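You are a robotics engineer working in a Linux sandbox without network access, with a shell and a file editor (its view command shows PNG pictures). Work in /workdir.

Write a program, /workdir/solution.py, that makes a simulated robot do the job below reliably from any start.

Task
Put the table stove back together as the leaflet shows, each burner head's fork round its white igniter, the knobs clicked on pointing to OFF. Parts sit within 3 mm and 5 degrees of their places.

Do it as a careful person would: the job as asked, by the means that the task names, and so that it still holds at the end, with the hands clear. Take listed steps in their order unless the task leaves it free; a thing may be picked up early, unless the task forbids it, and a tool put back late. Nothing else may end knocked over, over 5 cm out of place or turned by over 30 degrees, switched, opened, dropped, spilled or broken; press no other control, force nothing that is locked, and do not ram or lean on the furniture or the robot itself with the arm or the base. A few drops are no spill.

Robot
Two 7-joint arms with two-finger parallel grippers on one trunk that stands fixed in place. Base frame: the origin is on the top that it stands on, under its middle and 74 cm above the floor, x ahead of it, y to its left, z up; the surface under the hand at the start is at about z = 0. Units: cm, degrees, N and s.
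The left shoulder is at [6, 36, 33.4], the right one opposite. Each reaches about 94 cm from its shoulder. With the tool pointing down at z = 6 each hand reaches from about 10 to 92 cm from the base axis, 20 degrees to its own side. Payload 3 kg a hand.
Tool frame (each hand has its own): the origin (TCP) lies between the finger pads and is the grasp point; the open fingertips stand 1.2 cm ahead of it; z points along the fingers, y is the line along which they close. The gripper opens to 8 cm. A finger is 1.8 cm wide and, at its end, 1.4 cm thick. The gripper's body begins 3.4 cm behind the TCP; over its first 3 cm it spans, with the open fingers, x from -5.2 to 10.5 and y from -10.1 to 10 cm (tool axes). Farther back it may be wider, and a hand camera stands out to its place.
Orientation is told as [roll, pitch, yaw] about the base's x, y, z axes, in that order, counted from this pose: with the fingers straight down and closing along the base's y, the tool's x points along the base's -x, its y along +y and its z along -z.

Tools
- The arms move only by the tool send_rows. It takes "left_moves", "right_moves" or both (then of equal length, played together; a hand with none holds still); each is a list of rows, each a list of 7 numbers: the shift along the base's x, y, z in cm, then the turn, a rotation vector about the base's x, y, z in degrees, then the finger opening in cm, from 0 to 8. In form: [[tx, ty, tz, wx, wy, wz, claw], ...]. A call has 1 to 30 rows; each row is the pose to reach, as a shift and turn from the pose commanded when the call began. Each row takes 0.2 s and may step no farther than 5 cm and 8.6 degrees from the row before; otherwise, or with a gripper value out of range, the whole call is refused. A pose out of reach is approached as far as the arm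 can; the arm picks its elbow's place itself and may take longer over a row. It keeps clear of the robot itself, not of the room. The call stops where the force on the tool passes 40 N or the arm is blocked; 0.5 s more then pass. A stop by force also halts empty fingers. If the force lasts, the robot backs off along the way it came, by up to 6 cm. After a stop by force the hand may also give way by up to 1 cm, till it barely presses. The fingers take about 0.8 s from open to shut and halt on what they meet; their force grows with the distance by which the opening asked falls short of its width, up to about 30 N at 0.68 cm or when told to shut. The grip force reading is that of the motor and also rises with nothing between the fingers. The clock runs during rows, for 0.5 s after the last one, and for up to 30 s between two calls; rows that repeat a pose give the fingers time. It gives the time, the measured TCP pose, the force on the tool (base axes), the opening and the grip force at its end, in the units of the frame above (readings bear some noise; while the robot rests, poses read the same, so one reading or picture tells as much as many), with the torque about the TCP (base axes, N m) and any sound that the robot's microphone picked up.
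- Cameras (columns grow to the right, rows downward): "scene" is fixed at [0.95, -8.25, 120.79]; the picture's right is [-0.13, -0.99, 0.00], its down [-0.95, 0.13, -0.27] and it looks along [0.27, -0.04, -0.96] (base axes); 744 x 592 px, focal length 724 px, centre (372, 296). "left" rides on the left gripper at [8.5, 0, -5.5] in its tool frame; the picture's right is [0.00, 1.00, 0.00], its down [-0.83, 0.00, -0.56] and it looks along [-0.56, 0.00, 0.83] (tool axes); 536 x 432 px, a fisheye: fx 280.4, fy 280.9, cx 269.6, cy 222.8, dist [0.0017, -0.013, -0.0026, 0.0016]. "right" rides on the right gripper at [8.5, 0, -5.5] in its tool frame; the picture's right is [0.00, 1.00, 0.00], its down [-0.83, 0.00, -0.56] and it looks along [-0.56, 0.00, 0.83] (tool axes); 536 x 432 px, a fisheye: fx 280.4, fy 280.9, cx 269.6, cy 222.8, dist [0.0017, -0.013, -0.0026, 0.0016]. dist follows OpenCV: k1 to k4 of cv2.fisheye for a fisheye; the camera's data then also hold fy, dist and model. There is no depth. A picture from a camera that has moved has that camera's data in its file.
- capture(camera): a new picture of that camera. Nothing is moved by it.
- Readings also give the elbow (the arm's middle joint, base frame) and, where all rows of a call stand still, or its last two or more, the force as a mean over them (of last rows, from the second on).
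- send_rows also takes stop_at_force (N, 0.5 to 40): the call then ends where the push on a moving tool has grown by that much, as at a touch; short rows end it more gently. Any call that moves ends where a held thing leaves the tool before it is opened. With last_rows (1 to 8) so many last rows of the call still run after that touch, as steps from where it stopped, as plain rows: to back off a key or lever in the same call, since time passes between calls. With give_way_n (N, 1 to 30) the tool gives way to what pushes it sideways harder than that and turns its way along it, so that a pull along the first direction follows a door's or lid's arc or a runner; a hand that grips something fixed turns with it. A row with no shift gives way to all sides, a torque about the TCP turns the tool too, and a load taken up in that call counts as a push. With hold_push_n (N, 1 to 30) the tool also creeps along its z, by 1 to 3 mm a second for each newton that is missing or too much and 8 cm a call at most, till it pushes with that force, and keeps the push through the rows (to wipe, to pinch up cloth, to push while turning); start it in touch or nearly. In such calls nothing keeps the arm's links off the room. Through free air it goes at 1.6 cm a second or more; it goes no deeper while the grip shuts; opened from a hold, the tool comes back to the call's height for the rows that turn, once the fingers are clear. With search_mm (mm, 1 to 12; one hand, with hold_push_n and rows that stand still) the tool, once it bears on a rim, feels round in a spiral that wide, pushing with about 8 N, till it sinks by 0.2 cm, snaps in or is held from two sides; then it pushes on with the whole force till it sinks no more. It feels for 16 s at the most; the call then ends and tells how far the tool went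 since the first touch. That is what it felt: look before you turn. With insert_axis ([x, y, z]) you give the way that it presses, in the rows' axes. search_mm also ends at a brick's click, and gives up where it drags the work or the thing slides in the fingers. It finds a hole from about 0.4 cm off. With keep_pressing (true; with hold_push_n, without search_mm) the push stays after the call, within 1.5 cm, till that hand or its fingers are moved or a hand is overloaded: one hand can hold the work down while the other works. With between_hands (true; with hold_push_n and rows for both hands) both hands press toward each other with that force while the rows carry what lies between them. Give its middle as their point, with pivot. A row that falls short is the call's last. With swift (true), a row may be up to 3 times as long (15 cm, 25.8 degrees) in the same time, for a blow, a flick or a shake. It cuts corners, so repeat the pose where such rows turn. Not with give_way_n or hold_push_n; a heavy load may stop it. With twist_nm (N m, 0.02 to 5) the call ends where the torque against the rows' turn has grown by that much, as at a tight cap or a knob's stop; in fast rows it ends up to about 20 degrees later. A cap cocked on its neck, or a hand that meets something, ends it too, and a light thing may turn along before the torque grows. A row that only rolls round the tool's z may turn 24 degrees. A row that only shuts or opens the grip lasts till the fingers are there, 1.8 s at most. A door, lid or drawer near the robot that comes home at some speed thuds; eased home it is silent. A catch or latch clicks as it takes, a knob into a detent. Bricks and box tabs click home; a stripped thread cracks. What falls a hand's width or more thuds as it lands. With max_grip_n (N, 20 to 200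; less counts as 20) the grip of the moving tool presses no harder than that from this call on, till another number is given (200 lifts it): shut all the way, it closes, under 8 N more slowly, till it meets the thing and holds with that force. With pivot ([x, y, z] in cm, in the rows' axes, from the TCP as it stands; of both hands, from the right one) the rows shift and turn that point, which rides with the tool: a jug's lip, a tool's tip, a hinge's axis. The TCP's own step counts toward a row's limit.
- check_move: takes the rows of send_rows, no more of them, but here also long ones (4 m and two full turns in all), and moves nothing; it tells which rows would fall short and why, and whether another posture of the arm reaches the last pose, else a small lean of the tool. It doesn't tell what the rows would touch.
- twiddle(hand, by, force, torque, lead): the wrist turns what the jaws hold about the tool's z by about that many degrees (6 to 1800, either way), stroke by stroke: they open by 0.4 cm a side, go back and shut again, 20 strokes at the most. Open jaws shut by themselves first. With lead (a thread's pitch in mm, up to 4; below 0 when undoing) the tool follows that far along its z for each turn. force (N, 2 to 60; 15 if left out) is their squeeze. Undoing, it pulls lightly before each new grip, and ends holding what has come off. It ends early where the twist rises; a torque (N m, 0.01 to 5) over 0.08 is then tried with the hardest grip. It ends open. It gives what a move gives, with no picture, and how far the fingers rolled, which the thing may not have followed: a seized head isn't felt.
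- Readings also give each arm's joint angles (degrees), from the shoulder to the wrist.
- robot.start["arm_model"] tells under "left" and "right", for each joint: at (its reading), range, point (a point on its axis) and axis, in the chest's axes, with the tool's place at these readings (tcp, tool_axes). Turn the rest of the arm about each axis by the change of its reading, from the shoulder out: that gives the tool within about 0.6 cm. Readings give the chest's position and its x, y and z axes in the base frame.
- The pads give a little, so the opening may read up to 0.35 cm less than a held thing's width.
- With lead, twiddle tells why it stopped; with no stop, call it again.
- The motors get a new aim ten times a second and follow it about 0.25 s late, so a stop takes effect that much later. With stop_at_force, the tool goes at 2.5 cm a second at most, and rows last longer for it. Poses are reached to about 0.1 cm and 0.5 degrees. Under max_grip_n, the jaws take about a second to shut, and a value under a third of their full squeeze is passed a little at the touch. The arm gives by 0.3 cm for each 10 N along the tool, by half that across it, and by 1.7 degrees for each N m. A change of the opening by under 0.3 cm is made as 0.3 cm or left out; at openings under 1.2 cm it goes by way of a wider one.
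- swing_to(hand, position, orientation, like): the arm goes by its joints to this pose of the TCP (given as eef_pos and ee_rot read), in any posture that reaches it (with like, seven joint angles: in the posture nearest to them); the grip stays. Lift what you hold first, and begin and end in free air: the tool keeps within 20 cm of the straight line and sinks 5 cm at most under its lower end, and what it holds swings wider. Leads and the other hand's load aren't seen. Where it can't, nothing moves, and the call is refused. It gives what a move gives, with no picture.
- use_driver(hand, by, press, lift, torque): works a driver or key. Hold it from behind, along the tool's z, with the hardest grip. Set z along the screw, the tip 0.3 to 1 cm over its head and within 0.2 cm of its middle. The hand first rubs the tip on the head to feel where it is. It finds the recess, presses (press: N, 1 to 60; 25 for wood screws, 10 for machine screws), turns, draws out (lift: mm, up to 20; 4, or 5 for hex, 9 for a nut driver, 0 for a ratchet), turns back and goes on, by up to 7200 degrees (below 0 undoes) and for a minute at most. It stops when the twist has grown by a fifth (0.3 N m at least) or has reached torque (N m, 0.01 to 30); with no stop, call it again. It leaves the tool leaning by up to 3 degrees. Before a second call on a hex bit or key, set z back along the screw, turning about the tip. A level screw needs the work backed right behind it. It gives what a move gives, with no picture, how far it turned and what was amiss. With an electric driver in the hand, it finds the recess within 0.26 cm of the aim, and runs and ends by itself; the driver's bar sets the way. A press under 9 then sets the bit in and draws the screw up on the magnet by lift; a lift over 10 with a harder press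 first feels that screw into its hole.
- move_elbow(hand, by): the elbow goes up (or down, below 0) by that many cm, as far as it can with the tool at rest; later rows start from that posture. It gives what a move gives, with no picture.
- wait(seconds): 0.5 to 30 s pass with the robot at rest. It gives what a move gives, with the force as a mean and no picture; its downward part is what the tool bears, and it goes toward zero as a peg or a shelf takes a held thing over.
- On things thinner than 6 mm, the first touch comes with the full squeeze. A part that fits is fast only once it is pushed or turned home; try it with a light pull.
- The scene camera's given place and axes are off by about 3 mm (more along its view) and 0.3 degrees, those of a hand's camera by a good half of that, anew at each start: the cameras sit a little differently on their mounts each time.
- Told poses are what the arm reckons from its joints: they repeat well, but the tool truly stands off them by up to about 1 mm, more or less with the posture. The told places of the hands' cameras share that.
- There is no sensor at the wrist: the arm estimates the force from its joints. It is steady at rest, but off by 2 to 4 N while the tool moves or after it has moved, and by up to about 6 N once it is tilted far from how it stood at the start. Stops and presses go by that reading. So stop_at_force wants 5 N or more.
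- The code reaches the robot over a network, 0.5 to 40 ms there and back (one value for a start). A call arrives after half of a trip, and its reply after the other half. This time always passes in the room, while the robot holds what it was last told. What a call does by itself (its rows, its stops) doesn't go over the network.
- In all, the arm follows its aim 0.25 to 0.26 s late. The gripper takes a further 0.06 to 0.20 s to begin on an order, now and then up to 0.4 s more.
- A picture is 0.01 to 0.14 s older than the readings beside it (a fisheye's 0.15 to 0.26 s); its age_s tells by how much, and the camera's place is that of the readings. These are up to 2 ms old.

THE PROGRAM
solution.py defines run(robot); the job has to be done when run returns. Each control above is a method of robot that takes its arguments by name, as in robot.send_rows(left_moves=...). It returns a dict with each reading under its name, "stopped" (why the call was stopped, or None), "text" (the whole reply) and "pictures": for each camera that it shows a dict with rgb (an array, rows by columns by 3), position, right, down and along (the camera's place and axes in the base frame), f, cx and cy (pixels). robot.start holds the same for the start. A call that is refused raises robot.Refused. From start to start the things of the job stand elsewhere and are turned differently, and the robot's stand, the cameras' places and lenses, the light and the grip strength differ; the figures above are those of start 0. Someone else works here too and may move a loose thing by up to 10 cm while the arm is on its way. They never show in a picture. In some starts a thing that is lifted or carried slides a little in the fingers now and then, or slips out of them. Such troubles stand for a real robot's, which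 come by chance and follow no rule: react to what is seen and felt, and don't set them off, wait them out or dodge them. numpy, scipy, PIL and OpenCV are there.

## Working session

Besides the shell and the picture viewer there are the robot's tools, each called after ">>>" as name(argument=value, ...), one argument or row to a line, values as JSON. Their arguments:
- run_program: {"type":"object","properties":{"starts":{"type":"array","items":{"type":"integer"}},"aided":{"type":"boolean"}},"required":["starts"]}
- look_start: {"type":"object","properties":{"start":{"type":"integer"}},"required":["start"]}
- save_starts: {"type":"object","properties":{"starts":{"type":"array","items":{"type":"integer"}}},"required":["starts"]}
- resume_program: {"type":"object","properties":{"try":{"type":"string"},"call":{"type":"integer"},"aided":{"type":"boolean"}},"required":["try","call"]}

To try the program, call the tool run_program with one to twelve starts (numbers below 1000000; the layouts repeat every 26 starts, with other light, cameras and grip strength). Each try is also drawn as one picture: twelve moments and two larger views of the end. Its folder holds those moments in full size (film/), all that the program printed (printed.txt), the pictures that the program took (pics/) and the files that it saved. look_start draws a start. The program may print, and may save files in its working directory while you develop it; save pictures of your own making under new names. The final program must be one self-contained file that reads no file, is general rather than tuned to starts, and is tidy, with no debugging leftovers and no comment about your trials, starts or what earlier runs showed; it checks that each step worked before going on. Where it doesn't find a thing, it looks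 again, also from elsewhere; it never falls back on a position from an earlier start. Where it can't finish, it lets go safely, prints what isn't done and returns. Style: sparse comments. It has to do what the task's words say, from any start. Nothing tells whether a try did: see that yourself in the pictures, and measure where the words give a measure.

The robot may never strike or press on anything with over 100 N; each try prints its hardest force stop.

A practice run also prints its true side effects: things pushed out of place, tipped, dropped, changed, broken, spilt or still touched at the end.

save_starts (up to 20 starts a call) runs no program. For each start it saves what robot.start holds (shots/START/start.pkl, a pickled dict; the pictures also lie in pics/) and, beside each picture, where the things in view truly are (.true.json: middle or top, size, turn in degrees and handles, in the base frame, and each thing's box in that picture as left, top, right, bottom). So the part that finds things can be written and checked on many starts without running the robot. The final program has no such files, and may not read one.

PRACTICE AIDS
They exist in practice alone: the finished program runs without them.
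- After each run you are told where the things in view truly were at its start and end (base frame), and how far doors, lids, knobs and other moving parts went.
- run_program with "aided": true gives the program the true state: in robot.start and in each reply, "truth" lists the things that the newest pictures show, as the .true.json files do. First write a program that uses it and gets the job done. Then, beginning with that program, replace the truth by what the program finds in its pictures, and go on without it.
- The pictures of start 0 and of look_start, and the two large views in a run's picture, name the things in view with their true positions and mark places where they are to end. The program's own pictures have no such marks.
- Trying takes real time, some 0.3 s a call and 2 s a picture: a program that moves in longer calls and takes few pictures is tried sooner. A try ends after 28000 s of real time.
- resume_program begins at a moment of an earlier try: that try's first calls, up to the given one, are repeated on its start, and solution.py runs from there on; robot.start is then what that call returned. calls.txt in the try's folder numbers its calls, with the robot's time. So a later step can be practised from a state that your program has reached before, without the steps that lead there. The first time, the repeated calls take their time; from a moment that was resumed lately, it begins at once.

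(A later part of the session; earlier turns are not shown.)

View /workdir/runs/035_start1044/film.png

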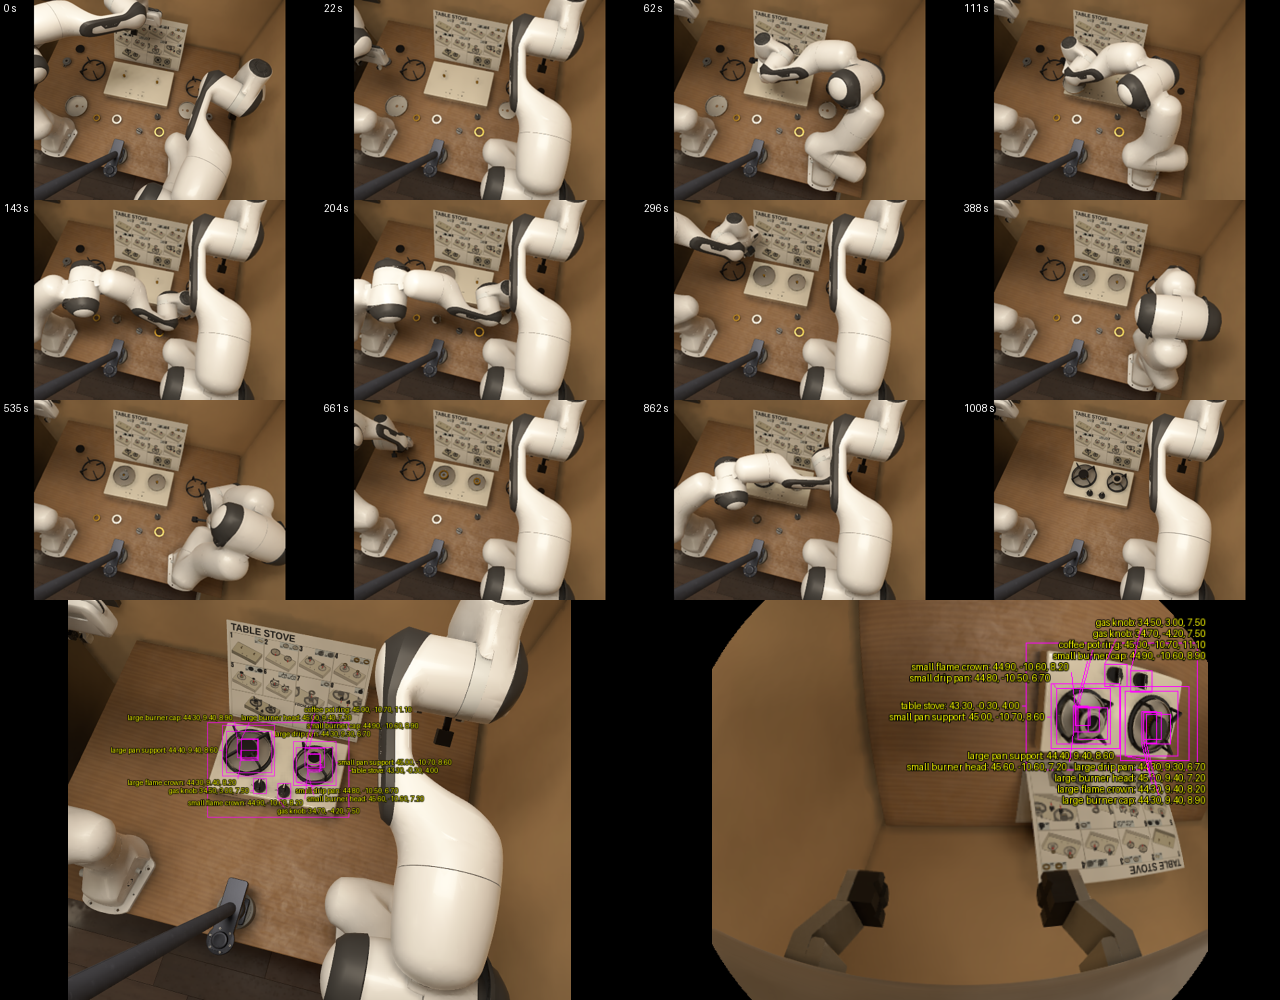

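```bash
cd /workdir; sed -n 420,900p solution.py
```

```text
# A part's frame has its origin under its middle and x towards its igniter hole, fork or pointer.
# The stove's frame has its origin on the table, x towards its back.

STOVE_X, STOVE_Y, TOP = 11.0, 19.0, 6.0
BURNERS = {"large": (2.7, 6.55, 9.7), "small": (2.0, 5.25, -10.3)}
JET_X, SPINDLE_X, SPINDLE_Y = 2.0, -8.1, 3.6
BODY = [Box((-STOVE_X, STOVE_X), (-STOVE_Y, STOVE_Y), (0.8, TOP), 0.6)]
JETS = [Ring(0, 0.7, TOP, TOP + 1.7, 0, JET_X, y) for head, pan, y in BURNERS.values()]
IGNITERS = [Ring(0, 0.26, TOP, TOP + 1.45, 0, JET_X + head + 0.8, y) for head, pan, y in BURNERS.values()]
SPINDLES = [Ring(0, 0.3, TOP, TOP + 1.33, 0.3, SPINDLE_X, y) for y in (SPINDLE_Y, -SPINDLE_Y)]
STOVE = BODY + JETS + IGNITERS
SHEET, SHEET_LEAN = [Box((0, 0.05), (-21, 21), (0.3, 29.7))], frame(turn=about(1, 27))
ALL_ROUND = range(0, 360, 15)
DETOUR = 30


class Grip:
    """A way to take a part: the hand is turned by angle, its fingertips meet at site, width apart.
    With a drawback of DETOUR it only serves to bring the part to where it can be taken better."""

    def __init__(self, angle, site, width, drawback=0.0, base=np.eye(4)):
        self.angle, self.site, self.width, self.drawback, self.base = angle, site, width, drawback, base
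        self.opening = min(8.0, max(2.4, width + 1.5))

    def tool(self, lean):
        x, y, z = self.site
        c, s = np.cos(np.radians(lean)), np.sin(np.radians(lean))
        return self.base @ flat(0, 0, 0, self.angle) @ hand_pose(x - 0.8 * s, y, z + 0.9 * abs(s) + TIP * c, 0, lean)


class Part:
    """body is what is round about a part, key what shows how it is turned; it is alike again after period degrees.
    clarity tells how well its edges show, fell where it was last dropped, if it was."""

    def __init__(self, name, kind, seat, grips, body, key=(), period=0):
        self.name, self.kind, self.seat, self.grips = name, kind, seat, grips
        self.body, self.key, self.shape, self.period = body, list(key), body + list(key), period
        self.corners = corners(self.shape)
        self.radius, self.height = norm(self.corners[:, :2]).max(), self.corners[:, 2].max()
        self.rim = max(body, key=lambda ring: ring.outer)
        self.middle = flat(0, 0, (self.rim.bottom + self.rim.top) / 2)
        self.clarity = {"crown": 0.7, "head": 0.85}.get(kind, 1.0)
        self.pose, self.fitted, self.fell = None, False, None

    def lose(self, pose):
        self.pose, self.fell = None, pose

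    def bottom(self, pose):
        return apply(pose, self.corners)[:, 2].min()

    def post(self):
        """An upright cylinder round the part: x, y, radius, top."""
        points, middle = apply(self.pose, self.corners), (self.pose @ self.middle)[:2, 3]
        return (*middle, norm(points[:, :2] - middle).max(), points[:, 2].max())

    def balls(self, pose):
        ring = np.vstack([circle(self.radius - 0.9, 0.8, int(self.radius * 3)), [(0, 0, 0.8)]])
        return np.column_stack([apply(pose, ring), np.full(len(ring), 1.1)])

    def righting_grips(self):
        """Grips across a small part that lies on its side or upside down."""
        if tilt_of(self.pose) < 25 or self.rim.outer > 3.5:
            return []
        (x, y, z), axis = (self.pose @ self.middle)[:3, 3], self.pose[:3, 2]
        level = flat(x, y, max(self.bottom(self.pose), z - 1), np.degrees(np.arctan2(axis[1], axis[0])))
        return [Grip(angle, (0, 0, height), 2 * self.rim.outer, DETOUR + more, inverse(self.pose) @ level)
                for angle in ALL_ROUND for height, more in ((0.25, 0), (0.7, 8))
                if abs(about(2, angle)[:, 1] @ level[:3, :3].T @ axis) < 0.2]


def across(radius, z, drawback=0):
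    return [Grip(angle, (0, 0, z), 2 * radius, drawback) for angle in ALL_ROUND]


def low_or_high(radius):
    return across(radius, 0.12) + across(radius, 0.6, 8)


def burner_parts(size):
    head, pan, y = BURNERS[size]

    def part(title, kind, z, *more):
        return Part(f"{size} {title}", kind, flat(JET_X, y, TOP + z), *more)

    # A finger right beside the igniter hole would hide it from the camera.
    rim = [Grip(a, (0, s * (pan - 0.13), 0.36), 0.26, max(0, 3 - abs(wrap(a + 50 * s)) / 25))
           for a in ALL_ROUND for s in (1, -1)]
    dish = [Ring(pan - 0.26, pan, 0, 1.4), Ring(0.82, pan - 0.26, 0, 0.3)]
    forked = [Grip(a + b, (0, 0, 0.12), 2 * head, (180 - a) / 90) for a in (180, 0) for b in range(-30, 31, 15)]
    forked += [Grip(s * 90, (0, -s * 0.65, 0.12), 2 * head + 1.3, 3 if pan - head > 3.5 else DETOUR) for s in (1, -1)]
    forked += across(head - 0.87, 1.35, DETOUR)
    fork = [Box((head - 0.2, head + 1.27), (s * 0.45, s * 0.8), (0, 0.88)) for s in (1, -1)]
    by_prong = [Grip(a, (s * (head + 1.7), 0, 3.4), 0.56, s + 1) for a in range(45, 360, 90) for s in (-1, 1)]
    prongs = [Box((inner, pan + 1.03), (-0.28, 0.28), zs, yaw=yaw) for yaw in range(45, 360, 90)
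              for inner, zs in ((pan + 0.45, (0.78, 4.15)), (head + 0.35, (4.15, 5.2)))]
    return [
        part("drip pan", "pan", 0, rim, dish, [Ring(0.43, 0.43, 0, 0.3, x=head + 0.8)], 360),
        part("burner head", "head", 0.3, forked,
             [Ring(0.78, head - 0.03, 0, 1.27), Ring(0.78, head - 0.87, 1.27, 1.8)], fork, 360),
        part("flame crown", "crown", 1.6, low_or_high(head + 0.1), [Ring(head - 0.7, head + 0.07, 0, 1.2, 0.03)]),
        part("burner cap", "cap", 2.2, low_or_high(head + 0.2),
             [Ring(0, head + 0.19, 0.6, 1.4, 0.33), Ring(0, head - 0.9, 0, 0.6)]),
        part("pan support", "support", 0, by_prong, [Ring(pan + 0.25, pan + 0.92, 0, 0.78)], prongs, 90)]


def stove_parts():
    """The parts in the leaflet's order."""
    parts = [part for pair in zip(burner_parts("large"), burner_parts("small")) for part in pair]
    parts.append(Part("coffee pot ring", "ring", raised(parts[-1].seat, 4.5), low_or_high(2.8),
                      [Ring(1.77, 2.2, 0, 1.2), Ring(2.1, 2.78, 0.72, 1.14)]))
    by_fin = [Grip(a, (0, 0, z), 1.0, 4 * (z - 1.52)) for a in (0, 180) for z in (1.52, 2.0)]
    by_fin += [Grip(a, (x, 0, 1.9), 1.0, DETOUR) for a in (0, 180) for x in (-1.2, 1.2)]
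    by_skirt = across(1.8, 0.2, DETOUR) + across(1.8, 0.75, DETOUR + 2)
    fin = [Box((-1.72, 1.72), (-0.51, 0.51), (1.33, 2.8), 0.28), Box((0.1, 1.5), (-0.14, 0.14), (2.8, 2.82))]
    return parts + [Part("gas knob", "knob", flat(SPINDLE_X, y, TOP + 0.1), by_fin + by_skirt,
                         [Ring(0, 1.77, 0, 1.33, 0.06)], fin, 360) for y in (SPINDLE_Y, -SPINDLE_Y)]


# ---------------------------------------------------------------- finding things

def sweep(views, shape, pose, steps, blur, tail=np.eye(4), screens=()):
    """The best of the poses that steps along x, y and about z lead to, and its score."""
    poses = pose @ nudges(np.insert(steps, [2, 2, 2], 0, axis=1))
    scores, weights = 0, 1e-9
    for view in views:
        trace = Trace(view, shape, pose @ tail, screens, 120)
        scores = scores + trace.share * np.concatenate(
            [trace.scores(poses[i:i + 4000] @ tail, blur) for i in range(0, len(poses), 4000)])
        weights += trace.share
    return poses[scores.argmax()], scores.max() / weights


def find_stove(views, near, far, screens=()):
    pose, _ = sweep(views, BODY, near, grid((far[0], 1), (far[1], 1), (far[2], 4)), 3.5)
    pose, _ = sweep(views, BODY + JETS, pose, grid((1.6, 0.2), (1.6, 0.2), (4, 1)), 1.3, screens=screens)
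    return refine(views, BODY + JETS, pose, (1, 1, 0, 0, 0, 2), screens)


def find_leaflet(views, stove):
    """The middle of the leaflet's lower edge, x towards the back; unseen, it may be right behind the stove."""
    near = flat(*apply(stove, (STOVE_X + 6, 0, 0)))
    pose, score = sweep(views, SHEET, near, grid((5.5, 0.5), (9, 0.5), (8, 2)), 2, SHEET_LEAN, [(BODY, stove)])
    return pose if score > 0.3 else stove @ flat(STOVE_X + 2, 0)


def find_wall(views, within):
    """Where the table ends at the right, beyond y = within."""
    line = [Box((12, 66), (-1, 0), (-1, 0))]
    ys = np.arange(within, within - 45, -0.25)
    poses = nudges(np.outer(ys, np.eye(6)[1]))
    scores = np.mean([Trace(view, line, poses[60]).scores(poses, 1.3) for view in views], 0)
    return ys[np.argmax(scores > 0.8 * scores.max())] if scores.max() > 0.2 else within - 3


def round_spots(view, parts, z, screens):
    """Places where circles of the parts' sizes show, for parts that stand at height z."""
    step, eye = 0.15, view.camera[:3, 3]
    span = np.arange(-0.9 * (eye[2] - z) - 8, 0.9 * (eye[2] - z) + 8, step)
    points = np.stack(np.broadcast_arrays(eye[0] + span, eye[1] + span[:, None], z + 1.1), -1)
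    pixels = view.project(points)
    faint = 1.5 * view.faint * step * view.focal[0] / (eye[2] - z)
    field = edge_field(edge_tensor(sample(view.image, pixels)), 1, faint) * view.inside(pixels)[..., None]
    spots = []
    for part in parts:
        radius = max(ring.outer for ring in part.body) / step - 0.6
        offsets = np.stack(np.meshgrid(*[np.arange(-int(radius) - 3, int(radius) + 4)] * 2), -1)
        band = np.exp(-(norm(offsets) - radius) ** 2)
        kernel = doubled(unit(offsets)) * (band / band.sum())[..., None]
        score = sum(cv2.filter2D(field[..., i], -1, kernel[..., i]) for i in (0, 1))
        peaks = (score > 0.3) & (score == cv2.dilate(score, np.ones((11, 11))))
        seen = view.sees(points[peaks], screens)
        spots += [(s, part, flat(x, y, z)) for s, (x, y, _) in zip(score[peaks][seen], points[peaks][seen])]
    return spots


def colour(view, pose, points):
    return np.median(sample(view.image, view.project(apply(pose, points))), 0)


def turn_to_fit(view, part, pose, screens, far=180):
    """The pose turned about its own z, by far degrees at most, so that the part's key shows best."""
    far = min(far, part.period / 2)
    yaws, scores = np.arange(-far, far, 1.5), []
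    for group in np.array_split(yaws, len(yaws) // 31 + 1):
        trace = Trace(view, part.shape, pose @ flat(0, 0, 0, group.mean()), screens, 150, part.key)
        scores.append(trace.scores(pose @ nudges(np.outer(group, np.eye(6)[5]))) * trace.share ** 0.25)
    return pose @ flat(0, 0, 0, yaws[(np.concatenate(scores) - 0.02 * abs(yaws) / far).argmax()])


def settle(views, part, pose, spread, screens=(), tail=np.eye(4)):
    """Fit a part that may be shifted and tilted any way from pose @ tail. Gives its pose and score."""
    pose, score = hunt(views, part.shape, pose, spread, screens, tail)
    if part.period == 360:
        pose = turn_to_fit(views[0], part, pose, screens, 15)
        pose, score = refine(views, part.shape, pose, (0.05, 0.05, 0.05, 1, 1, 2), screens, reaches=(2, 1.5))
    return pose, score


def match(view, part, pose, far, screens):
    """Fit a part that stands within far of a pose, however it is turned. Gives its pose and score."""
    pose = pose @ nudge(search(view, part.body, pose, far, screens))
    if part.key:
        pose = turn_to_fit(view, part, pose, screens)
    spread = (0.3, 0.3, 0, 0, 0, 5 * bool(part.key))
    pose, score = refine([view], part.shape, pose, spread, screens, reaches=(2, 1.5))
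    if part.kind == "knob":
        stripe = np.linspace((0.5, 0, 2.82), (1.3, 0, 2.82), 5)
        if colour(view, pose, stripe)[0] < colour(view, pose, stripe * (-1, 1, 1))[0]:
            pose, score = refine([view], part.shape, pose @ flat(0, 0, 0, 180), spread, screens, reaches=(2, 1.5))
    return pose, score


def colour_suits(view, part, pose):
    """From 0.5 to 1: only the crowns are of brass."""
    _, green, blue = colour(view, pose, circle(part.body[0].outer - 0.45, part.body[0].top, 24))
    brass = np.clip(((green - blue) / (green + 0.2) - 0.19) / 0.12, 0, 1)
    return 1 - 0.5 * abs(brass - (part.kind == "crown"))


def find_parts(views, parts, screens):
    """Pose and score of each part that the views show on the table."""
    groups = []
    for _, part, pose in sorted((s for v in views for s in round_spots(v, parts, 0, screens)), key=lambda s: -s[0]):
        group = next((g for g in groups if apart(next(iter(g.values())), pose) < 2), None)
        if group is None:
            groups.append({part: pose})
        else:
            group.setdefault(part, pose)
    groups = groups[:len(parts) + 14]
    scores = np.zeros((len(parts), len(groups)))
    for (i, part), (j, group) in product(enumerate(parts), enumerate(groups)):
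        if part in group:
            pose = group[part]
            worth = np.array([v.scale(pose[:3, 3]) * Trace(v, part.body, pose, screens).share ** 2 for v in views])
            best = [k for k in np.argsort(-worth)[:2] if worth[k] > 2]
            fits = [match(views[k], part, pose, 0.6 + 0.15 * part.radius, screens) for k in best]
            if fits:
                marks = [score * colour_suits(views[k], part, pose) for k, (pose, score) in zip(best, fits)]
                group[part], scores[i, j] = fits[0][0], np.average(marks, weights=worth[best] ** 2)
                scores[i, j] += 0.3 * (part.pose is not None and apart(part.pose, group[part]) < 1)
    pairs = zip(*linear_sum_assignment(np.maximum(scores, 0.42), maximize=True))
    return {parts[i]: (groups[j][parts[i]], scores[i, j]) for i, j in pairs if scores[i, j] > 0.42}


def align_camera(hand, views, stove):
    """Fit how a hand's camera sits on its mount, from views of the stove. Gives the stove's pose and score."""
    def relatives(v):
        return [inverse(view.camera @ nudge(v)) @ stove @ nudge(v[6:]) @ nudge(v[12 + 6 * i:])
                for i, view in enumerate(views)]

    traces, scores = [], []
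    for view in views:
        pose, score = refine([view], STOVE, stove, (0.5, 0.5, 0.3, 0.4, 0.4, 1), start=search(view, STOVE, stove, 1.5),
                             reaches=(6, 4, 3, 2, 1.5))
        traces.append(Trace(view, STOVE, pose))
        traces[-1].snap(inverse(view.camera) @ pose, 2)
        scores.append(score)
    of_mount, of_stove = [0.3, 0.3, 0.3, 0.15, 0.15, 0.15], [0.5, 0.5, 0.02, 0.03, 0.03, 1]
    spread = of_mount + of_stove + [0.03, 0.03, 0.01, 0.04, 0.04, 0.04] * len(views)
    v = adjust(traces, relatives, spread, np.zeros(len(spread)), (30,), snap=False)
    v = adjust(traces, relatives, spread, v, (2, 1.5, 1.5))
    if min(scores) > 0.5:
        hand.mount = hand.mount @ nudge(v)
    return stove @ flat(*v[6:8], 0, v[11]), min(scores)


# ---------------------------------------------------------------- finding a part that has fallen

def ground(points, stove):
    """The height of the table or the stove under points."""
    return TOP * (abs(apply(inverse(stove), points)[:, :2]) < (STOVE_X, STOVE_Y)).all(1)


def rim_scores(views, rim, middles, axes, blur, leaflet):
    """How well the outline of a rim shows, for each of its middles and axes. The leaflet's drawings don't count."""
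    middles, axes, (c, s, _) = middles[:, None], axes[:, None], circle(1, 0, 20).T[..., None]
    one = unit(np.cross(axes, (0.8, 0.6, 0.01)))
    out, along = c * one + s * np.cross(axes, one), c * np.cross(axes, one) - s * one
    scores, counts = 0, 0
    for view in views:
        sight = view.camera[:3, 3] - middles
        side = np.sign(dot(out, sight) * dot(axes, sight))[..., None] * (rim.bottom - rim.top) / 2
        points = middles + rim.outer * out + side * axes
        pixels = view.project(points)
        ahead, seen = unit(view.project(points + 0.01 * along) - pixels), view.inside(pixels)
        seen &= ~blocked(middles[:, 0], (middles - 2 * sight)[:, 0], [(SHEET, leaflet @ SHEET_LEAN)], 0)[:, None]
        edges = sample(view.field(blur), pixels) * seen[..., None]
        scores = scores - dot(edges, doubled(ahead)).mean(-1) - norm(edges.mean(1)) ** 2
        counts = counts + seen.mean(-1)
    return scores / np.maximum(counts, min(2, len(views)))


def rim_poses(views, part, near, far, stove, leaflet):
    """The likeliest places and axes of the rim of a part that lies, tilted any way, some far from a place."""
    chance, count, rim = np.random.default_rng(0), 200000, part.rim
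    axes = unit(UP + chance.normal(size=(count, 3)) * chance.choice((0, 0.3, 5), (count, 1)))
    middles = np.append(near, 0) + chance.normal(size=(count, 3)) * far * chance.uniform(0.3, 1.3, (count, 1))
    middles[:, 2] = ground(middles, stove) + rim.outer * norm(axes[:, :2]) + 0.6 * abs(axes[:, 2])
    middles[:, 2] += chance.uniform(0, 5.6, count) * chance.choice((0, 0, 0.3, 1), count)
    for blur, step in ((4, 0.5), (3, 0.3), (2.5, 0.2), (2, 0.12), (1.3, 0)):
        scores = np.concatenate([rim_scores(views, rim, middles[i:i + 4000], axes[i:i + 4000], blur, leaflet)
                                 for i in range(0, len(axes), 4000)])
        x, y, z = apply(inverse(leaflet), middles).T
        z = z - ground(middles, stove)
        scores *= (z > 0) & (z < rim.outer + 6) & (middles[:, 0] > 8) & (x < 20 * (abs(y) > 22))
        order = np.argsort(-scores)
        cells = np.column_stack([middles / 1.5, 2 * axes * np.sign(axes[:, 2:])])[order].round()
        best = order[np.sort(np.unique(cells, axis=0, return_index=True)[1])[:300]]
        steps = chance.normal(size=(2, 300, 60, 3)) * step * np.linspace(0, 1.5, 60)[:, None]
        middles = (middles[best, None] + steps[0]).reshape(-1, 3)
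        axes = unit(axes[best, None] + steps[1] / rim.outer).reshape(-1, 3)
    poses = []
    for middle, axis, score in zip(middles[::60], axes[::60], scores[best]):
        if score > max(0.3, 0.7 * scores.max()) and all(norm(middle - p[:3, 3]) > 1.5 + rim.outer / 2 for p in poses):
            poses.append(frame(middle, Rotation.align_vectors(axis * np.sign(axis[2]), UP)[0].as_matrix()))
    return poses[:3]


def slotted(views, part, pose):
    """Whether a crown's slots show in the face that the pose takes for its top."""
    ring = apply(pose, circle(part.rim.outer - 0.2, part.rim.top, 240))
    red = np.array([sample(view.image, view.project(ring))[:, 0] for view in views])
    waves = abs(np.fft.rfft(red / (red.mean(1, keepdims=True) + 0.01))).mean(0) / 120
    return waves[16:27].max() > 0.085


def unravel(views, part, rim, stove, screens):
    """Pose and score of a part whose rim lies about as given, either way up."""
    chance, tail, fits = np.random.default_rng(0), inverse(part.middle), []
    shifts = np.pad(chance.normal(size=(120, 3)) * (0.35 + 0.03 * part.radius), ((0, 0), (0, 3)))
    for flip in [np.eye(4)] + [OVER] * (part.kind != "pan"):
        guesses = []
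        for i in range(500 if part.kind == "knob" else 300 if part.key else 60):
            tip = max(6, (0, 50, 110, 170)[i % 4] / part.radius)
            tipped = rim @ nudge(chance.normal(size=6) * (0, 0, 0, tip, tip, 0))
            pose = (tipped if i % 5 else frame(rim[:3, 3])) @ flip @ flat(0, 0, 0, chance.uniform(0, 360))
            poses = pose @ nudges(shifts)
            scores = sum(Trace(view, part.shape, pose @ tail, screens, 70).scores(poses @ tail, 2) for view in views)
            guesses.append((scores.max(), poses[scores.argmax()] @ tail))
        for _, pose in sorted(guesses, key=lambda guess: -guess[0])[:len(guesses) // 80 + 3]:
            for spread in ((0.3, 0.3, 0.3, 6, 6, 8), (0.12, 0.12, 0.12, 3, 3, 4)):
                pose, score = hunt(views, part.shape, pose @ part.middle, spread, screens, tail)
            edges = sum(Trace(view, part.shape, pose, screens).weight.sum() for view in views)
            points = apply(pose, part.corners)
            sunk = np.percentile(ground(points, stove) - points[:, 2], 97) > 0.25
            fits.append(((score - 0.25 - 0.15 * sunk) * edges, pose, score))
    _, pose, score = max(fits, key=lambda fit: fit[0])
    if part.kind == "crown":
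        up, down = sorted((pose, pose @ part.middle @ OVER @ tail), key=tilt_of)
        pose = up if slotted(views, part, up) else down
    if tilt_of(pose) < 3:
        (x, y, z), floor = pose[:3, 3], ground(pose[None, :3, 3], stove)[0]
        pose = flat(x, y, floor if abs(z - floor) < 0.25 else z, yaw_of(pose))
    shown = sum(Trace(view, part.shape, pose, screens).share for view in views)
    return pose, score * colour_suits(views[0], part, pose) * min(1, shown)
# ---------------------------------------------------------------- arms and room

UPPER, FORE, CRANK, WRIST, HAND = 31.6, 38.4, 8.25, 8.8, 20.7
PARKED = np.array([0, -35, 0, 125, 0, 90, 0.0])
JOINT_WEIGHT = np.array([1.0, 1.3, 0.8, 1.0, 0.5, 0.6, 0.25])

# Balls (x, y, z, radius) that cover each link of the right arm; the left arm is its mirror image.
FOOT = [(0, 0, -28.5, 8.7), (0, 0, -24.8, 8.7), (0, 0, -21.1, 8.7), (-8, 3, -30, 6.5), (-8, -3, -30, 6.5)]
LINKS = [
    [(0, 0, -16, 5.8), (0, -1, -11, 5.8), (0, -4, -5, 5.8), (0, -7.4, 0, 5.6), (0, -2, 0, 5.6)],
    [(0, 7.4, 0, 5.6), (0, 2, 0, 5.6), (0, 4, 6, 5.8), (0, 1, 12, 5.8), (0, 0, 18, 5.7)],
    [(-8.3, 0, -9, 5.7), (-5, 2, -5, 5.8), (0, 5.6, 0, 5.6), (0, 1, 0, 5.6)],
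    [(0, -5.6, 0, 5.6), (-4, -2, 5, 5.8), (-8.3, 0, 10, 5.7)],
    [(0, 0, -23, 5.7), (0, 4, -18, 5), (0, 7.5, -13, 3.5), (0, 8.5, -7, 3.9), (0, 8.3, 0, 4.9), (0, 4, 0, 4.9)],
    [(0, -1, 0, 4.9), (-4.5, 0, 0, 4.8), (-8.8, 0, -4, 4.6), (-8.8, 0, 1, 4.6)],
    [(0, 0, -15, 4.7), (0, 0, -12, 4.6), (0, 7, -12, 3), (0, -7, -12, 3),
     (-3.9, 0, -5.2, 1.6), (-3.9, 0, -7.4, 1.6), (9.1, 0, -6.6, 1.9), (5.5, 0, -8, 1.3)]
    + [(x, y, -4.7, 1.1) for x in (0.9, -0.9) for y in (9, -9)]
    + [(0, y * far, z, r) for y in np.linspace(-1, 1, 7) for far, z, r in ((7.7, -5.8, 2.45), (7.3, -9, 2.8))],
]
FINGER = [(0.3, 0.7, 0, 0.8), (-0.3, 0.7, 0, 0.8), (0, 1.1, -0.9, 1.15), (0, 2, -2.4, 1.4)]
MAST = np.array([(0, 0, 2.5, 5.0), (0, 0, 9.5, 3.4), (-5, 0, 10, 3.5), (-9, 0, 10, 3.5), (-14, 0, 90, 12)]
                + [(3.6 - 0.27 * z, 0, z, 2.8) for z in range(14, 84, 5)])


def finger_balls(gap):
    return np.array([(x, side * (gap / 2 + y), z, r) for side in (1, -1) for x, y, z, r in FINGER])


def ball_gaps(a, b):
    """Distances between the surfaces of balls a (..., n, 4) and b (..., m, 4)."""
    p, q = a[..., :3], b[..., :3]
    square = dot(p, p)[..., :, None] + dot(q, q)[..., None, :] - 2 * p @ np.swapaxes(q, -1, -2)
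    return np.sqrt(np.maximum(square, 0)) - a[..., :, None, 3] - b[..., None, :, 3]


def outside(*excess):
    """Signed distance from a body, given by how far a point lies beyond each pair of its faces."""
    e = np.stack(np.broadcast_arrays(*excess), -1)
    return norm(np.maximum(e, 0)) + np.minimum(e.max(-1), 0)


class Arm:
    """Kinematics. Postures q are in the right arm's sense of turning; q * sign are the readings."""

    def __init__(self, start, name):
        model = start["arm_model"][name]
        self.name = name
        self.shoulder = np.add(model["point"][0], start["chest position"])
        self.side = np.sign(self.shoulder[1])
        self.sign = np.where(np.arange(7) % 2, 1.0, np.sign(model["axis"][0][2]))
        limits = np.sort(np.array(model["range"]) * self.sign[:, None], 1)
        self.low, self.high = limits[:, 0] + 2, limits[:, 1] - 2
        self.links = [np.array(link, float) * (1, -self.side, 1, 1) for link in LINKS]
        self.foot = np.array(FOOT, float) + np.append(self.shoulder, 0)

    def chain(self, q):
        turns = [about(2, q[..., 0])]
        for i in range(1, 7):
            turns.append(turns[-1] @ about(2 - i % 2, q[..., i]))
        elbow = self.shoulder + turns[2] @ (CRANK, 0, UPPER)
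        wrist = elbow + turns[3] @ (-CRANK, 0, FORE)
        tool = wrist + turns[5] @ (-WRIST, 0, HAND)
        return [self.shoulder + 0 * elbow] * 2 + [elbow, elbow, wrist, wrist, tool], turns

    def tool(self, q):
        places, turns = self.chain(q)
        return frame(places[6], turns[6])

    def balls(self, q, extra):
        places, turns = self.chain(q)
        out = []
        for place, turn, link in zip(places, turns, self.links[:6] + [np.vstack([self.links[6], extra])]):
            p = place[..., None, :] + link[:, :3] @ np.swapaxes(turn, -1, -2)
            out.append(np.concatenate([p, np.broadcast_to(link[:, 3:], p.shape[:-1] + (1,))], -1))
        return np.concatenate(out, -2)

    def postures(self, pose, step=2.0):
        """All postures that reach a pose, the last joint being stepped through its range."""
        def angle(a, b, axis):
            return np.arctan2(dot(np.cross(a, b), axis), dot(a, b))

        last = np.arange(self.low[6] + 0.01, self.high[6], step)
        sixth = pose[:3, :3] @ about(2, -last)
        z, axis6 = pose[:3, 2], sixth[:, :, 1]
        d = pose[:3, 3] - HAND * z + WRIST * sixth[:, :, 0] - self.shoulder
        l1, l2 = np.hypot(UPPER, CRANK), np.hypot(FORE, CRANK)
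        found = []
        with np.errstate(invalid="ignore", divide="ignore"):
            bend = (np.arccos((dot(d, d) - l1 ** 2 - l2 ** 2) / (2 * l1 * l2))
                    + np.arctan2(CRANK, UPPER) + np.arctan2(CRANK, FORE))[:, None]
            rise = np.arctan2(CRANK + FORE * np.sin(bend) - CRANK * np.cos(bend),
                              UPPER + FORE * np.cos(bend) + CRANK * np.sin(bend))
            d = unit(d)
            across = axis6 - dot(axis6, d)[:, None] * d
            c = (dot(axis6, d) / norm(across))[:, None] / np.tan(bend - rise)
            for way in (1, -1):
                n = c * unit(across) + way * np.sqrt(1 - c * c) * np.cross(d, unit(across))
                upper = np.cos(rise) * d + np.sin(rise) * n
                fore = np.cos(bend - rise) * d - np.sin(bend - rise) * n
                axis4 = np.cross(n, d)
                for lean in (1, -1):
                    first = np.arctan2(lean * upper[:, 1], lean * upper[:, 0])
                    axis2 = np.stack([-np.sin(first), np.cos(first), 0 * first], 1)
                    found.append(np.degrees(np.stack(
                        [first, lean * np.arccos(upper[:, 2]), angle(axis2, axis4, upper), bend[:, 0],
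                         angle(axis4, axis6, fore), angle(fore, z, axis6), np.radians(last)], 1)))
            q = np.concatenate(found)
            return q[((q > self.low) & (q < self.high)).all(1)]

    def awkwardness(self, q):
        slack = np.minimum(q - self.low, self.high - q)
        return (((np.maximum(0, 1 - slack / (12, 12, 12, 5, 12, 12, 15))) ** 2).sum(-1) * 2
                + (q[..., 2] / 60) ** 2 + np.abs(q[..., 4]) / 90 + (np.maximum(0, 50 - q[..., 3]) / 12) ** 2)


class Space:
    """What one arm, with its fingers and its load, has to keep clear of."""
    LEAST = (2.0, 2.0, 1.6, 0.8, 0.3, 0.3)
    ROOMY = (1.7, 1.7, 1.2, 1.2, 1.2, 1.2)

    def __init__(self, arm, others, walls, stove, leaflet, posts, fingers, load):
        self.arm, self.walls, self.stove, self.leaflet = arm, walls, stove, leaflet
        self.others, self.extra = np.vstack([MAST, others]), np.vstack([fingers, load])
        self.posts = np.array(list(posts) + [(0, 0, 1, 0)], float)
        self.ends = np.cumsum([len(link) for link in arm.links] + [len(fingers)])
```

```bash
cd /workdir; sed -n 1150,1626p solution.py
```

```text
            self.travel(hand, PARKED)

    def look_from(self, hand, pose):
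        self.park(self.other(hand))
        if hand.claw < 8:
            hand.fingers(8)
        run, _ = self.space(hand).reach([pose], hand.q)
        if run is not None:
            self.travel(hand, run[0])
        return hand.look()

    # ---- looking

    def screens(self, *but):
        things = [(BODY, self.stove), (SHEET, self.leaflet @ SHEET_LEAN)]
        return things + self.fittings(*but)

    def fittings(self, *but):
        return [(p.shape, p.pose) for p in self.parts if p.fitted and p not in but]

    def overview(self, dx, dy):
        return [self.look_from(self.hands[y > 0], hand_pose(x + dx, y + dy, 34, 0, -20)) for x, y in LOOKOUTS]

    def look_round(self, place, height):
        """Pictures of a place from up to three sides."""
        sides = []
        for aside, hand in product((0, 7), self.hands):
            near = place + aside * unit(self.stove[:2, 3] - (14, 0) - place)
            poses = [flat(*near, height + aside / 2, yaw) @ hand_pose(-2, 0, 0) for yaw in range(0, 360, 30)]
            poses = [pose for pose in poses if self.space(hand, (), 8).reach([pose])[1] < 12]
            sides.append((min(len(poses), 8) - aside / 2 + 0.5 * (not hand.parked), hand, poses))
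        _, hand, poses = max(sides, key=lambda option: option[0])
        return [self.look_from(hand, pose) for pose in poses[::-(-len(poses) // 3) or 1]]

    def explore(self):
        """Find the stove, the room round it and the parts, and align both cameras on the stove."""
        for hand in self.hands:
            self.park(hand)
        for shift in ELSEWHERE:
            views = self.overview(*shift)
            stove, score = find_stove(views[::3], flat(40, -5), (16, 26, 20))
            if score > 0.45:
                break
        else:
            raise Trouble("the stove is not to be seen")
        self.stove, self.leaflet = stove, find_leaflet(views, stove)
        for hand in self.hands[::-1]:
            side = hand.arm.side
            for rise in (0, 3):
                close = [self.look_from(hand, self.stove @ hand_pose(x, side * y, z + rise, side * yaw))
                         for x, y, z, yaw in ((-3, 0, 24, 0), (2, 4, 17, -90), (2, -4, 17, 90))]
                stove, score = align_camera(hand, close, self.stove)
                if score > 0.5:
                    self.stove = stove
                    break
            else:
                raise Trouble(f"the {hand.name} camera does not show the stove clearly")
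        self.take_stock(views)
        places = [p.pose[1, 3] - p.radius - 1 for p in self.parts if p.pose is not None]
        wall = find_wall(views[1:3], min(places + [-48]))
        self.walls = wall, max(self.walls[1], wall + ROOM_WIDTH)

    def take_stock(self, views):
        loose = [p for p in self.parts if not p.fitted]
        found = find_parts(views, loose, self.screens())
        for part in loose:
            part.pose = found[part][0] if part in found else None

    def survey(self, shift):
        """Look over the table anew, for the stove and the loose parts."""
        views = self.overview(*shift)
        stove, score = find_stove(views[::3], self.stove, (11, 11, 16))
        if score > 0.45 and apart(stove, self.stove) > 0.6:
            self.shift_stove(stove)
        self.astray = False
        self.take_stock(views)
        return views

    def known(self, but):
        return [(BODY, self.stove)] + [(p.shape, p.pose) for p in self.parts if p.pose is not None and p is not but]

    def examine(self, part, rims):
        """See from close by whether a part lies with its rim about in one of these poses, and which way up."""
        best, things = 0.38, self.known(part)
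        for rim in rims:
            views = [view.wipe(things) for view in self.look_round(rim[:2, 3], rim[2, 3] + part.radius + 6.5)]
            screens = things[:1] + [thing for thing in things[1:] if apart(thing[1], rim) < 8]
            pose, score = unravel(views, part, rim, self.stove, screens) if views else (None, 0)
            if score > best:
                part.pose, best = pose, score
            if best > 0.44:
                return

    def rummage(self, part, views, near, far):
        """Look for a part that may lie any way."""
        if views:
            views = [view.wipe(self.known(part)) for view in views]
            self.examine(part, rim_poses(views, part, near, far, self.stove, self.leaflet))

    def seek(self, part):
        """Look for a part where it fell, then all over the table; tells whether it is found."""
        if part.fell is not None and apart(part.fell, self.stove @ part.seat) < 4:
            self.look_at_seat(part, self.look_round(part.fell[:2, 3], 19), part.fell, 0.42)
        if part.fell is not None and part.pose is None:
            self.rummage(part, self.look_round(part.fell[:2, 3], 22), part.fell[:2, 3], 9)
        for shift in ELSEWHERE:
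            if part.pose is not None:
                break
            views = self.survey(shift)
            if part.pose is None:
                self.rummage(part, views, (self.stove if part.fell is None else part.fell)[:2, 3], 20)
            elif part.fell is not None:
                self.examine(part, [part.pose @ part.middle])
        return part.pose is not None

    def shift_stove(self, pose):
        for part in self.parts:
            if part.fitted:
                part.pose = pose @ inverse(self.stove) @ part.pose
        self.stove = pose

    def locate(self, hand, part, close):
        """Look at a part that is about to be taken; tells whether it lies as it was thought to."""
        view, before, screens = hand.look(), part.pose, self.screens(part)
        if not close and Trace(view, part.shape, before, screens).share < 0.4:
            return True
        if tilt_of(before) > 2:
            pose, score = settle([view], part, before, (0.15, 0.15, 0.1, 2, 2, 2), screens)
        elif close:
            start = search(view, part.shape, before, 0.4, screens)
            pose, score = refine([view], part.shape, before, (0.1, 0.1, 0, 0, 0, 1.5), screens, start)
        else:
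            pose, score = match(view, part, before, 1.8, screens)
        if score < 0.3 * part.clarity:
            part.pose = None
            raise Trouble(f"the {part.name} is no longer where it was")
        part.pose = pose
        return apart(pose, before) < 1 and abs(wrap(yaw_of(pose) - yaw_of(before))) < 12

    def inspect(self, hand, view):
        """See how the load sits in the fingers."""
        pose, score = settle([view], hand.load, view.tool, (0.35, 0.08, 0.3, 4, 12, 4), tail=hand.hold)
        if score < 0.42 * hand.load.clarity:
            raise Trouble(f"the {hand.load.name} does not show in the fingers")
        hand.hold = inverse(view.tool) @ pose
        if hand.load.kind == "knob" and hand.gap < 1.5:  # the pads keep the fin in line
            hand.hold = hand.hold @ flat(0, 0, 0, -wrap(np.degrees(np.arctan2(*hand.hold[1, :2])), 180))

    def sight_stove(self, views, screens):
        start = search(views[0], STOVE, self.stove, 0.6, screens)
        pose, score = refine(views, STOVE, self.stove, (0.12, 0.12, 0, 0, 0, 0.12), screens, start)
        if score < 0.3:
            self.astray = True
            raise Trouble("the stove is not where it was")
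        self.shift_stove(pose)

    def sight(self, hand, view):
        """See where the load belongs: on the stove, but centred on what it will rest on."""
        part, held = hand.load, [(hand.load.shape, view.tool @ hand.hold)]
        self.sight_stove([view], self.fittings() + held)
        seat = self.stove @ part.seat
        for base in self.stack(part.seat):
            if base.kind == RESTS_ON.get(part.kind):
                screens = self.fittings(base) + held
                pose, score = refine([view], base.shape, base.pose, (0.08, 0.08, 0, 0, 0, 1), screens)
                base.pose = pose if score > 0.4 else base.pose
                seat[:2, 3] += 0.75 * (base.pose - seat)[:2, 3]
        return seat

    def look_at_seat(self, part, views, near, least):
        """See how a part lies that may be on its seat, turned about as near is."""
        if views:
            self.sight_stove(views, self.fittings(part) + [(part.shape, near)])
            seat = self.stove @ part.seat
            seat = seat @ flat(0, 0, 0, yaw_of(near) - yaw_of(seat) - self.twist(part, near))
            part.pose, score = settle(views, part, seat, (0.2, 0.2, 0.15, 4, 4, 3), self.fittings(part))
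            if score * colour_suits(views[0], part, part.pose) < least * part.clarity:
                part.lose(near)

    def verify(self, hand, part):
        """See whether a part that has been let go sits in its place; in doubt, look from more sides."""
        near = part.pose
        for again in (False, True):
            self.look_at_seat(part, self.look_round(near[:2, 3], 19) if again else [hand.look()], near, 0.33)
            if part.pose is not None and self.accept(part):
                return
        raise Trouble(f"the {part.name} does not sit right")

    def accept(self, part):
        """Count a part as fitted if it sits in its place."""
        seat, pose = self.stove @ part.seat, part.pose
        play = 10 if part.kind in ("pan", "head") else 4.5  # once they are down, the igniter holds these in line
        if (apart(pose, seat) < 0.26 and -0.4 < pose[2, 3] - seat[2, 3] < 0.2 and tilt_of(pose) < 4
                and abs(self.twist(part, pose)) < play):
            part.pose, part.fitted = flat(*pose[:2, 3], seat[2, 3], yaw_of(pose)), True
        return part.fitted

    def twist(self, part, pose):
        return wrap(yaw_of(pose) - yaw_of(self.stove @ part.seat), part.period) if part.period else 0

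    # ---- planning

    def stack(self, place):
        """The fitted parts at a place on the stove."""
        return [p for p in self.parts if p.fitted and apart(p.seat, place) < 3]

    def around(self, part, within=-0.3):
        """The part and what lies on it, under it or within some distance of it; what is near and tall comes first."""
        x, y, radius, _ = part.post()
        posts = {p: p.post() for p in self.parts if p.pose is not None}
        gaps = {p: np.hypot(post[0] - x, post[1] - y) - post[2] - radius for p, post in posts.items()}
        return sorted((p for p in gaps if gaps[p] < within), key=lambda p: gaps[p] - posts[p][3])

    def gets_at(self, part, grip, lean, around):
        """Whether the open gripper can come straight down on a part."""
        points = apply(part.pose @ grip.tool(lean), gripper_points(grip.opening))
        things = [(p.shape, p.pose) for p in around] + [(STOVE + SPINDLES, self.stove)]
        return points[:, 2].min() > -0.05 and not blocked(points, points + 9 * UP, things, 0.02).any()

    def way_out(self, part):
        """The shift that takes a part far enough from an arm's base to be lifted."""
        x, y, radius, _ = part.post()
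        offset = min(((x, y) - hand.arm.shoulder[:2] for hand in self.hands), key=norm)
        return flat(*unit(offset) * max(0, BASE_RADIUS + radius - norm(offset)))

    def pick_poses(self, part, tool, ahead=0, height=CRUISE):
        down = part.pose @ tool
        above = part.post()[3] + 0.7 + TIP - down[2, 3]
        hover = flat(ahead, 0, max(height - part.pose[2, 3], 6.5)) @ self.way_out(part) @ down
        return [hover, raised(down, max(above, 1.5)), down]

    def pick_run(self, hand, part, grip, lean):
        """The postures that bring the fingers down to a part, and their cost."""
        around = self.around(part)
        if not self.gets_at(part, grip, lean, around):
            return None, np.inf
        space = self.space(hand, around, grip.opening)
        for i, hover in enumerate(HOVERS if part.pose[0, 3] < 28 else HOVERS[:1]):
            run, cost = space.reach(self.pick_poses(part, grip.tool(lean), *hover), hand.q)
            if run is not None:
                break
        return run, cost + 2 * i

    def place_poses(self, part, seat, tool):
        down = seat @ tool
        aside = unit((seat - down)[:2, 3]) * (part.radius + 1.5) * (part.kind == "pan")
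        return [flat(*aside, 6.5) @ down, raised(down, 2.8), down]

    def place_run(self, hand, part, grip, tool, near=None):
        """The best turn of the part about its seat, the postures that bring it there, and their cost."""
        space = self.space(hand, [part] + self.stack(part.seat), grip.opening)
        if part.period:
            yaws = np.arange(0, 360, part.period)
        else:
            yaws = np.arange(0, 360, 90 if part.kind == "ring" else 30) - yaw_of(tool @ DOWN)
        options = [(yaw, *space.reach(self.place_poses(part, self.stove @ part.seat @ flat(0, 0, 0, yaw), tool), near))
                   for yaw in yaws]
        return min(options, key=lambda option: option[2])

    def plan(self, part, failed):
        """The hand, grip and lean that suit both where the part lies and where it belongs, or None."""
        best, least, grips = None, np.inf, part.grips + part.righting_grips()
        for level, leans in enumerate(LEANS):
            for hand, lean in product(self.hands, leans):
                placing = {}
                for grip in grips:
                    down = part.pose @ grip.tool(lean)
                    cost = grip.drawback + 1.5 * level + 0.5 * hand.parked
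                    tried = [pose for by, pose in failed if by is hand and apart(pose, down) < 5]
                    cost += len(tried) + 5 ** sum(norm(turn_vector(inverse(pose) @ down)) < 25 for pose in tried) - 1
                    if cost < least and grip.drawback >= DETOUR:
                        cost += self.release(hand, part, grip.tool(lean))[0] / 4
                    if cost < least:
                        cost += self.pick_run(hand, part, grip, lean)[1]
                    if cost < least and grip.drawback < DETOUR:
                        key = grip.site, grip.angle % (part.period or 1)
                        if key not in placing:
                            placing[key] = self.place_run(hand, part, grip, grip.tool(lean))[2]
                        cost += min(placing[key], DETOUR)
                    if cost < least:
                        best, least = (hand, grip, lean), cost
            if least < 7 + level:
                break
        return best

    def release(self, hand, part, tool):
        """The cost of the best pose to let a part go in, and that pose: upright, or tipped so that it falls upright."""
        balls, options = hand.arm.links[6], [(np.inf, np.eye(4))]
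        for tip in range(-75, 76, 5):
            pose = nudge(np.append((0, 0, 0), tip * tool[:3, 1]))
            rest, clear = -part.bottom(pose), 0.6 - (apply(pose @ tool, balls[:, :3])[:, 2] - balls[:, 3]).min()
            if tilt_of(pose @ tool @ DOWN) < 89:
                options.append(((tip / 20) ** 4 + 10 * max(0, clear - rest), raised(pose, max(rest, clear))))
        return min(options, key=lambda option: option[0])

    def free_spots(self, part):
        """Places on the table with room for a part and the gripper, the best first."""
        spots = grid((20, 2), (44, 2)) + (38, 0)
        x, y, _ = apply(inverse(self.stove), np.pad(spots, ((0, 0), (0, 1)))).T
        posts = np.array([p.post() for p in self.parts if p.pose is not None and p is not part]
                         + [(0, 0, 10, 0)] + [(*hand.arm.shoulder[:2], 14, 0) for hand in self.hands])
        room = np.minimum((norm(spots[:, None] - posts[:, :2]) - posts[:, 2]).min(1), spots[:, 1] - self.walls[0] - 5)
        room = np.minimum(room, outside(-x - STOVE_X, abs(y) - STOVE_Y - 3) - 1) - part.radius
        way = 0.08 * norm(spots - self.stove[:2, 3]) + 0.04 * norm(spots - part.pose[:2, 3])
        order = np.argsort(way - room.clip(max=8))
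        return spots[order[room[order] > 0.5]]

    # ---- handling

    def pick(self, part, hand, grip, lean):
        """Take a part up; gives False if it lies otherwise than was planned for."""
        tool, skip = grip.tool(lean), self.around(part)
        self.park(self.other(hand))
        hand.fingers(grip.opening)
        for close in (False, True):
            run, _ = self.pick_run(hand, part, grip, lean)
            if run is None:
                return False
            if not close or np.abs(run[0] - hand.q).max() > 8:
                self.travel(hand, run[0])
            if close:
                self.travel(hand, run[1], skip)
            if not self.locate(hand, part, close):
                return False
        _, above, down = self.pick_poses(part, tool)
        hand.move(above)
        touched = hand.move(down, 0.3, stop_at_force=8)
        if norm((hand.pose - down)[:3, 3]) > 0.3:
            raise Trouble(f"the fingers did not get down to the {part.name}")
        if touched:
            hand.move(raised(hand.pose, 0.08))
        hand.fingers(0)
        if abs(hand.gap + 0.15 - grip.width) > 0.45:
            hand.fingers(grip.opening)
            raise Trouble(f"the fingers missed the {part.name}")
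        hand.load, hand.grip, hand.hold = part, grip, inverse(hand.pose) @ part.pose
        if hand.move(self.way_out(part) @ raised(hand.pose, 3), 0.5):
            raise Trouble(f"the {part.name} did not come up")
        self.travel(hand, run[0], skip)
        self.inspect(hand, hand.look())
        if tilt_of(hand.pose @ hand.hold) > tilt_of(part.pose) + 20:
            raise Trouble(f"the {part.name} hangs askew")
        return True

    def let_go(self, hand, opening):
        part, hand.load = hand.load, None
        part.pose = hand.pose @ hand.hold
        hand.fingers(opening)
        hand.move(raised(hand.pose, 7), 1.2)

    def lower(self, hand, down):
        """Lower the load till it touches; if it catches, nudge it, then feel for its pin. Tells whether it is home."""
        def short():
            return hand.pose[2, 3] - down[2, 3]

        kind, heard = hand.load.kind, ""
        hand.move(raised(down, 2.2))
        for force in (6, 9) if kind in SEARCH_FORCE else (6,):
            if short() > 0.4:
                hand.move(raised(down, -0.5), 0.15, stop_at_force=force)
                heard += self.reply["text"]
        if kind in SEARCH_FORCE and short() > 0.4:
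            hand.send(np.zeros((3, 6)), hold_push_n=SEARCH_FORCE[kind], search_mm=3, insert_axis=[0, 0, -1])
            heard += self.reply["text"]
        if kind != "knob":
            return short() < 0.3
        for force in (20, 30):
            if "snap" not in heard and short() < 0.5:
                hand.move(raised(hand.pose, -1.6), 0.1, stop_at_force=force)
                heard += self.reply["text"]
        return "snap" in heard

    def place(self, hand, part):
        for _ in range(3):
            yaw, run, _ = self.place_run(hand, part, hand.grip, inverse(hand.hold), hand.q)
            if run is None or hand.grip.drawback >= DETOUR:
                raise Trouble(f"the {part.name} has to be taken another way")
            self.travel(hand, run[0])
            view = hand.look()
            self.inspect(hand, view)
            seat, hold = self.sight(hand, view) @ flat(0, 0, 0, yaw), hand.hold
            hand.move(raised(seat, 2.8) @ inverse(hold), 1.5)
            self.inspect(hand, hand.look())
            down = seat @ inverse(hand.hold)
            if self.lower(hand, down):
                self.let_go(hand, max(1.6, hand.grip.width + 0.8))
                return self.verify(hand, part)
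            hand.move(raised(down, 4))
            self.inspect(hand, hand.look())
        raise Trouble(f"the {part.name} does not go home")

    def set_down(self, hand, spots):
        """Put the load on one of the spots or, if none is in reach, straight down."""
        part, space = hand.load, self.space(hand, [hand.load], hand.grip.opening)
        pose = self.release(hand, part, inverse(hand.hold))[1]
        for limit, spot in product((8, 20), spots):
            downs = [flat(*spot, 0, yaw) @ pose @ inverse(hand.hold) for yaw in range(0, 360, 30)]
            runs = [space.reach([raised(down, CRUISE), raised(down, 4), down], hand.q) for down in downs]
            (run, cost), down = min(zip(runs, downs), key=lambda option: option[0][1])
            if cost < limit:
                self.travel(hand, run[0])
                self.travel(hand, run[1])
                break
        else:
            down = raised(hand.pose, -part.bottom(hand.pose @ hand.hold))
        hand.move(raised(down, -0.3), 0.3, stop_at_force=6)
        self.let_go(hand, hand.grip.opening)
        pose = part.pose
        part.lose(pose)
        if tilt_of(pose) < 12 and part.bottom(pose) < 1:
            part.pose = flat(*pose[:2, 3], 0, yaw_of(pose))

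    def make_room(self, part):
        """Carry off the loose part that is most in a part's way."""
        blocker = next((p for p in self.around(part, 6) if p is not part and not p.fitted), None)
        choice = blocker and self.plan(blocker, [])
        if choice and self.pick(blocker, *choice):
            self.set_down(choice[0], self.free_spots(blocker)[:120:4])

    def recover(self):
        """Get both hands empty and clear of the things."""
        for hand in self.hands:
            for spots in (slice(0, 120, 4), slice(30, 200, 6), slice(0)):
                try:
                    if hand.pose[2, 3] < CRUISE + 1:
                        hand.move(raised(hand.pose, CRUISE + 1.5 - hand.pose[2, 3]))
                    if hand.load:
                        self.set_down(hand, self.free_spots(hand.load)[spots])
                    break
                except Trouble as trouble:
                    print(f"Trying again: {trouble}.")

    def fit(self, part):
        failed = []
        for attempt in range(12):
            try:
                if self.astray:
                    self.survey(ELSEWHERE[0])
                if part.pose is None and not self.seek(part):
                    break
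                if part.kind != "knob" and self.accept(part):
                    return
                choice = self.plan(part, failed)
                if choice is None or attempt == 7:
                    self.make_room(part)
                    part.lose(part.pose)
                    raise Trouble(f"the {part.name} was hard to get at")
                hand, grip, lean = choice
                failed.append((hand, part.pose @ grip.tool(lean)))
                if self.pick(part, hand, grip, lean):
                    return self.place(hand, part)
                failed.pop()
            except Trouble as trouble:
                print(f"Trying again: {trouble}.")
                self.recover()
        else:
            raise Trouble(f"the {part.name} could not be fitted")
        raise Trouble(f"the {part.name} is not to be seen")

    def assemble(self):
        try:
            self.explore()
            for part in self.parts:
                self.fit(part)
        except Trouble as trouble:
            print(f"Stopping: {trouble}.")
        for hand in self.hands:
            try:
                self.park(hand)
            except Trouble as trouble:
                print(f"Not parked: {trouble}.")
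        left = [part.name for part in self.parts if not part.fitted]
        print("Not done: " + ", ".join(left) + "." if left else "The stove is together.")


def run(robot):
    Job(robot).assemble()
```

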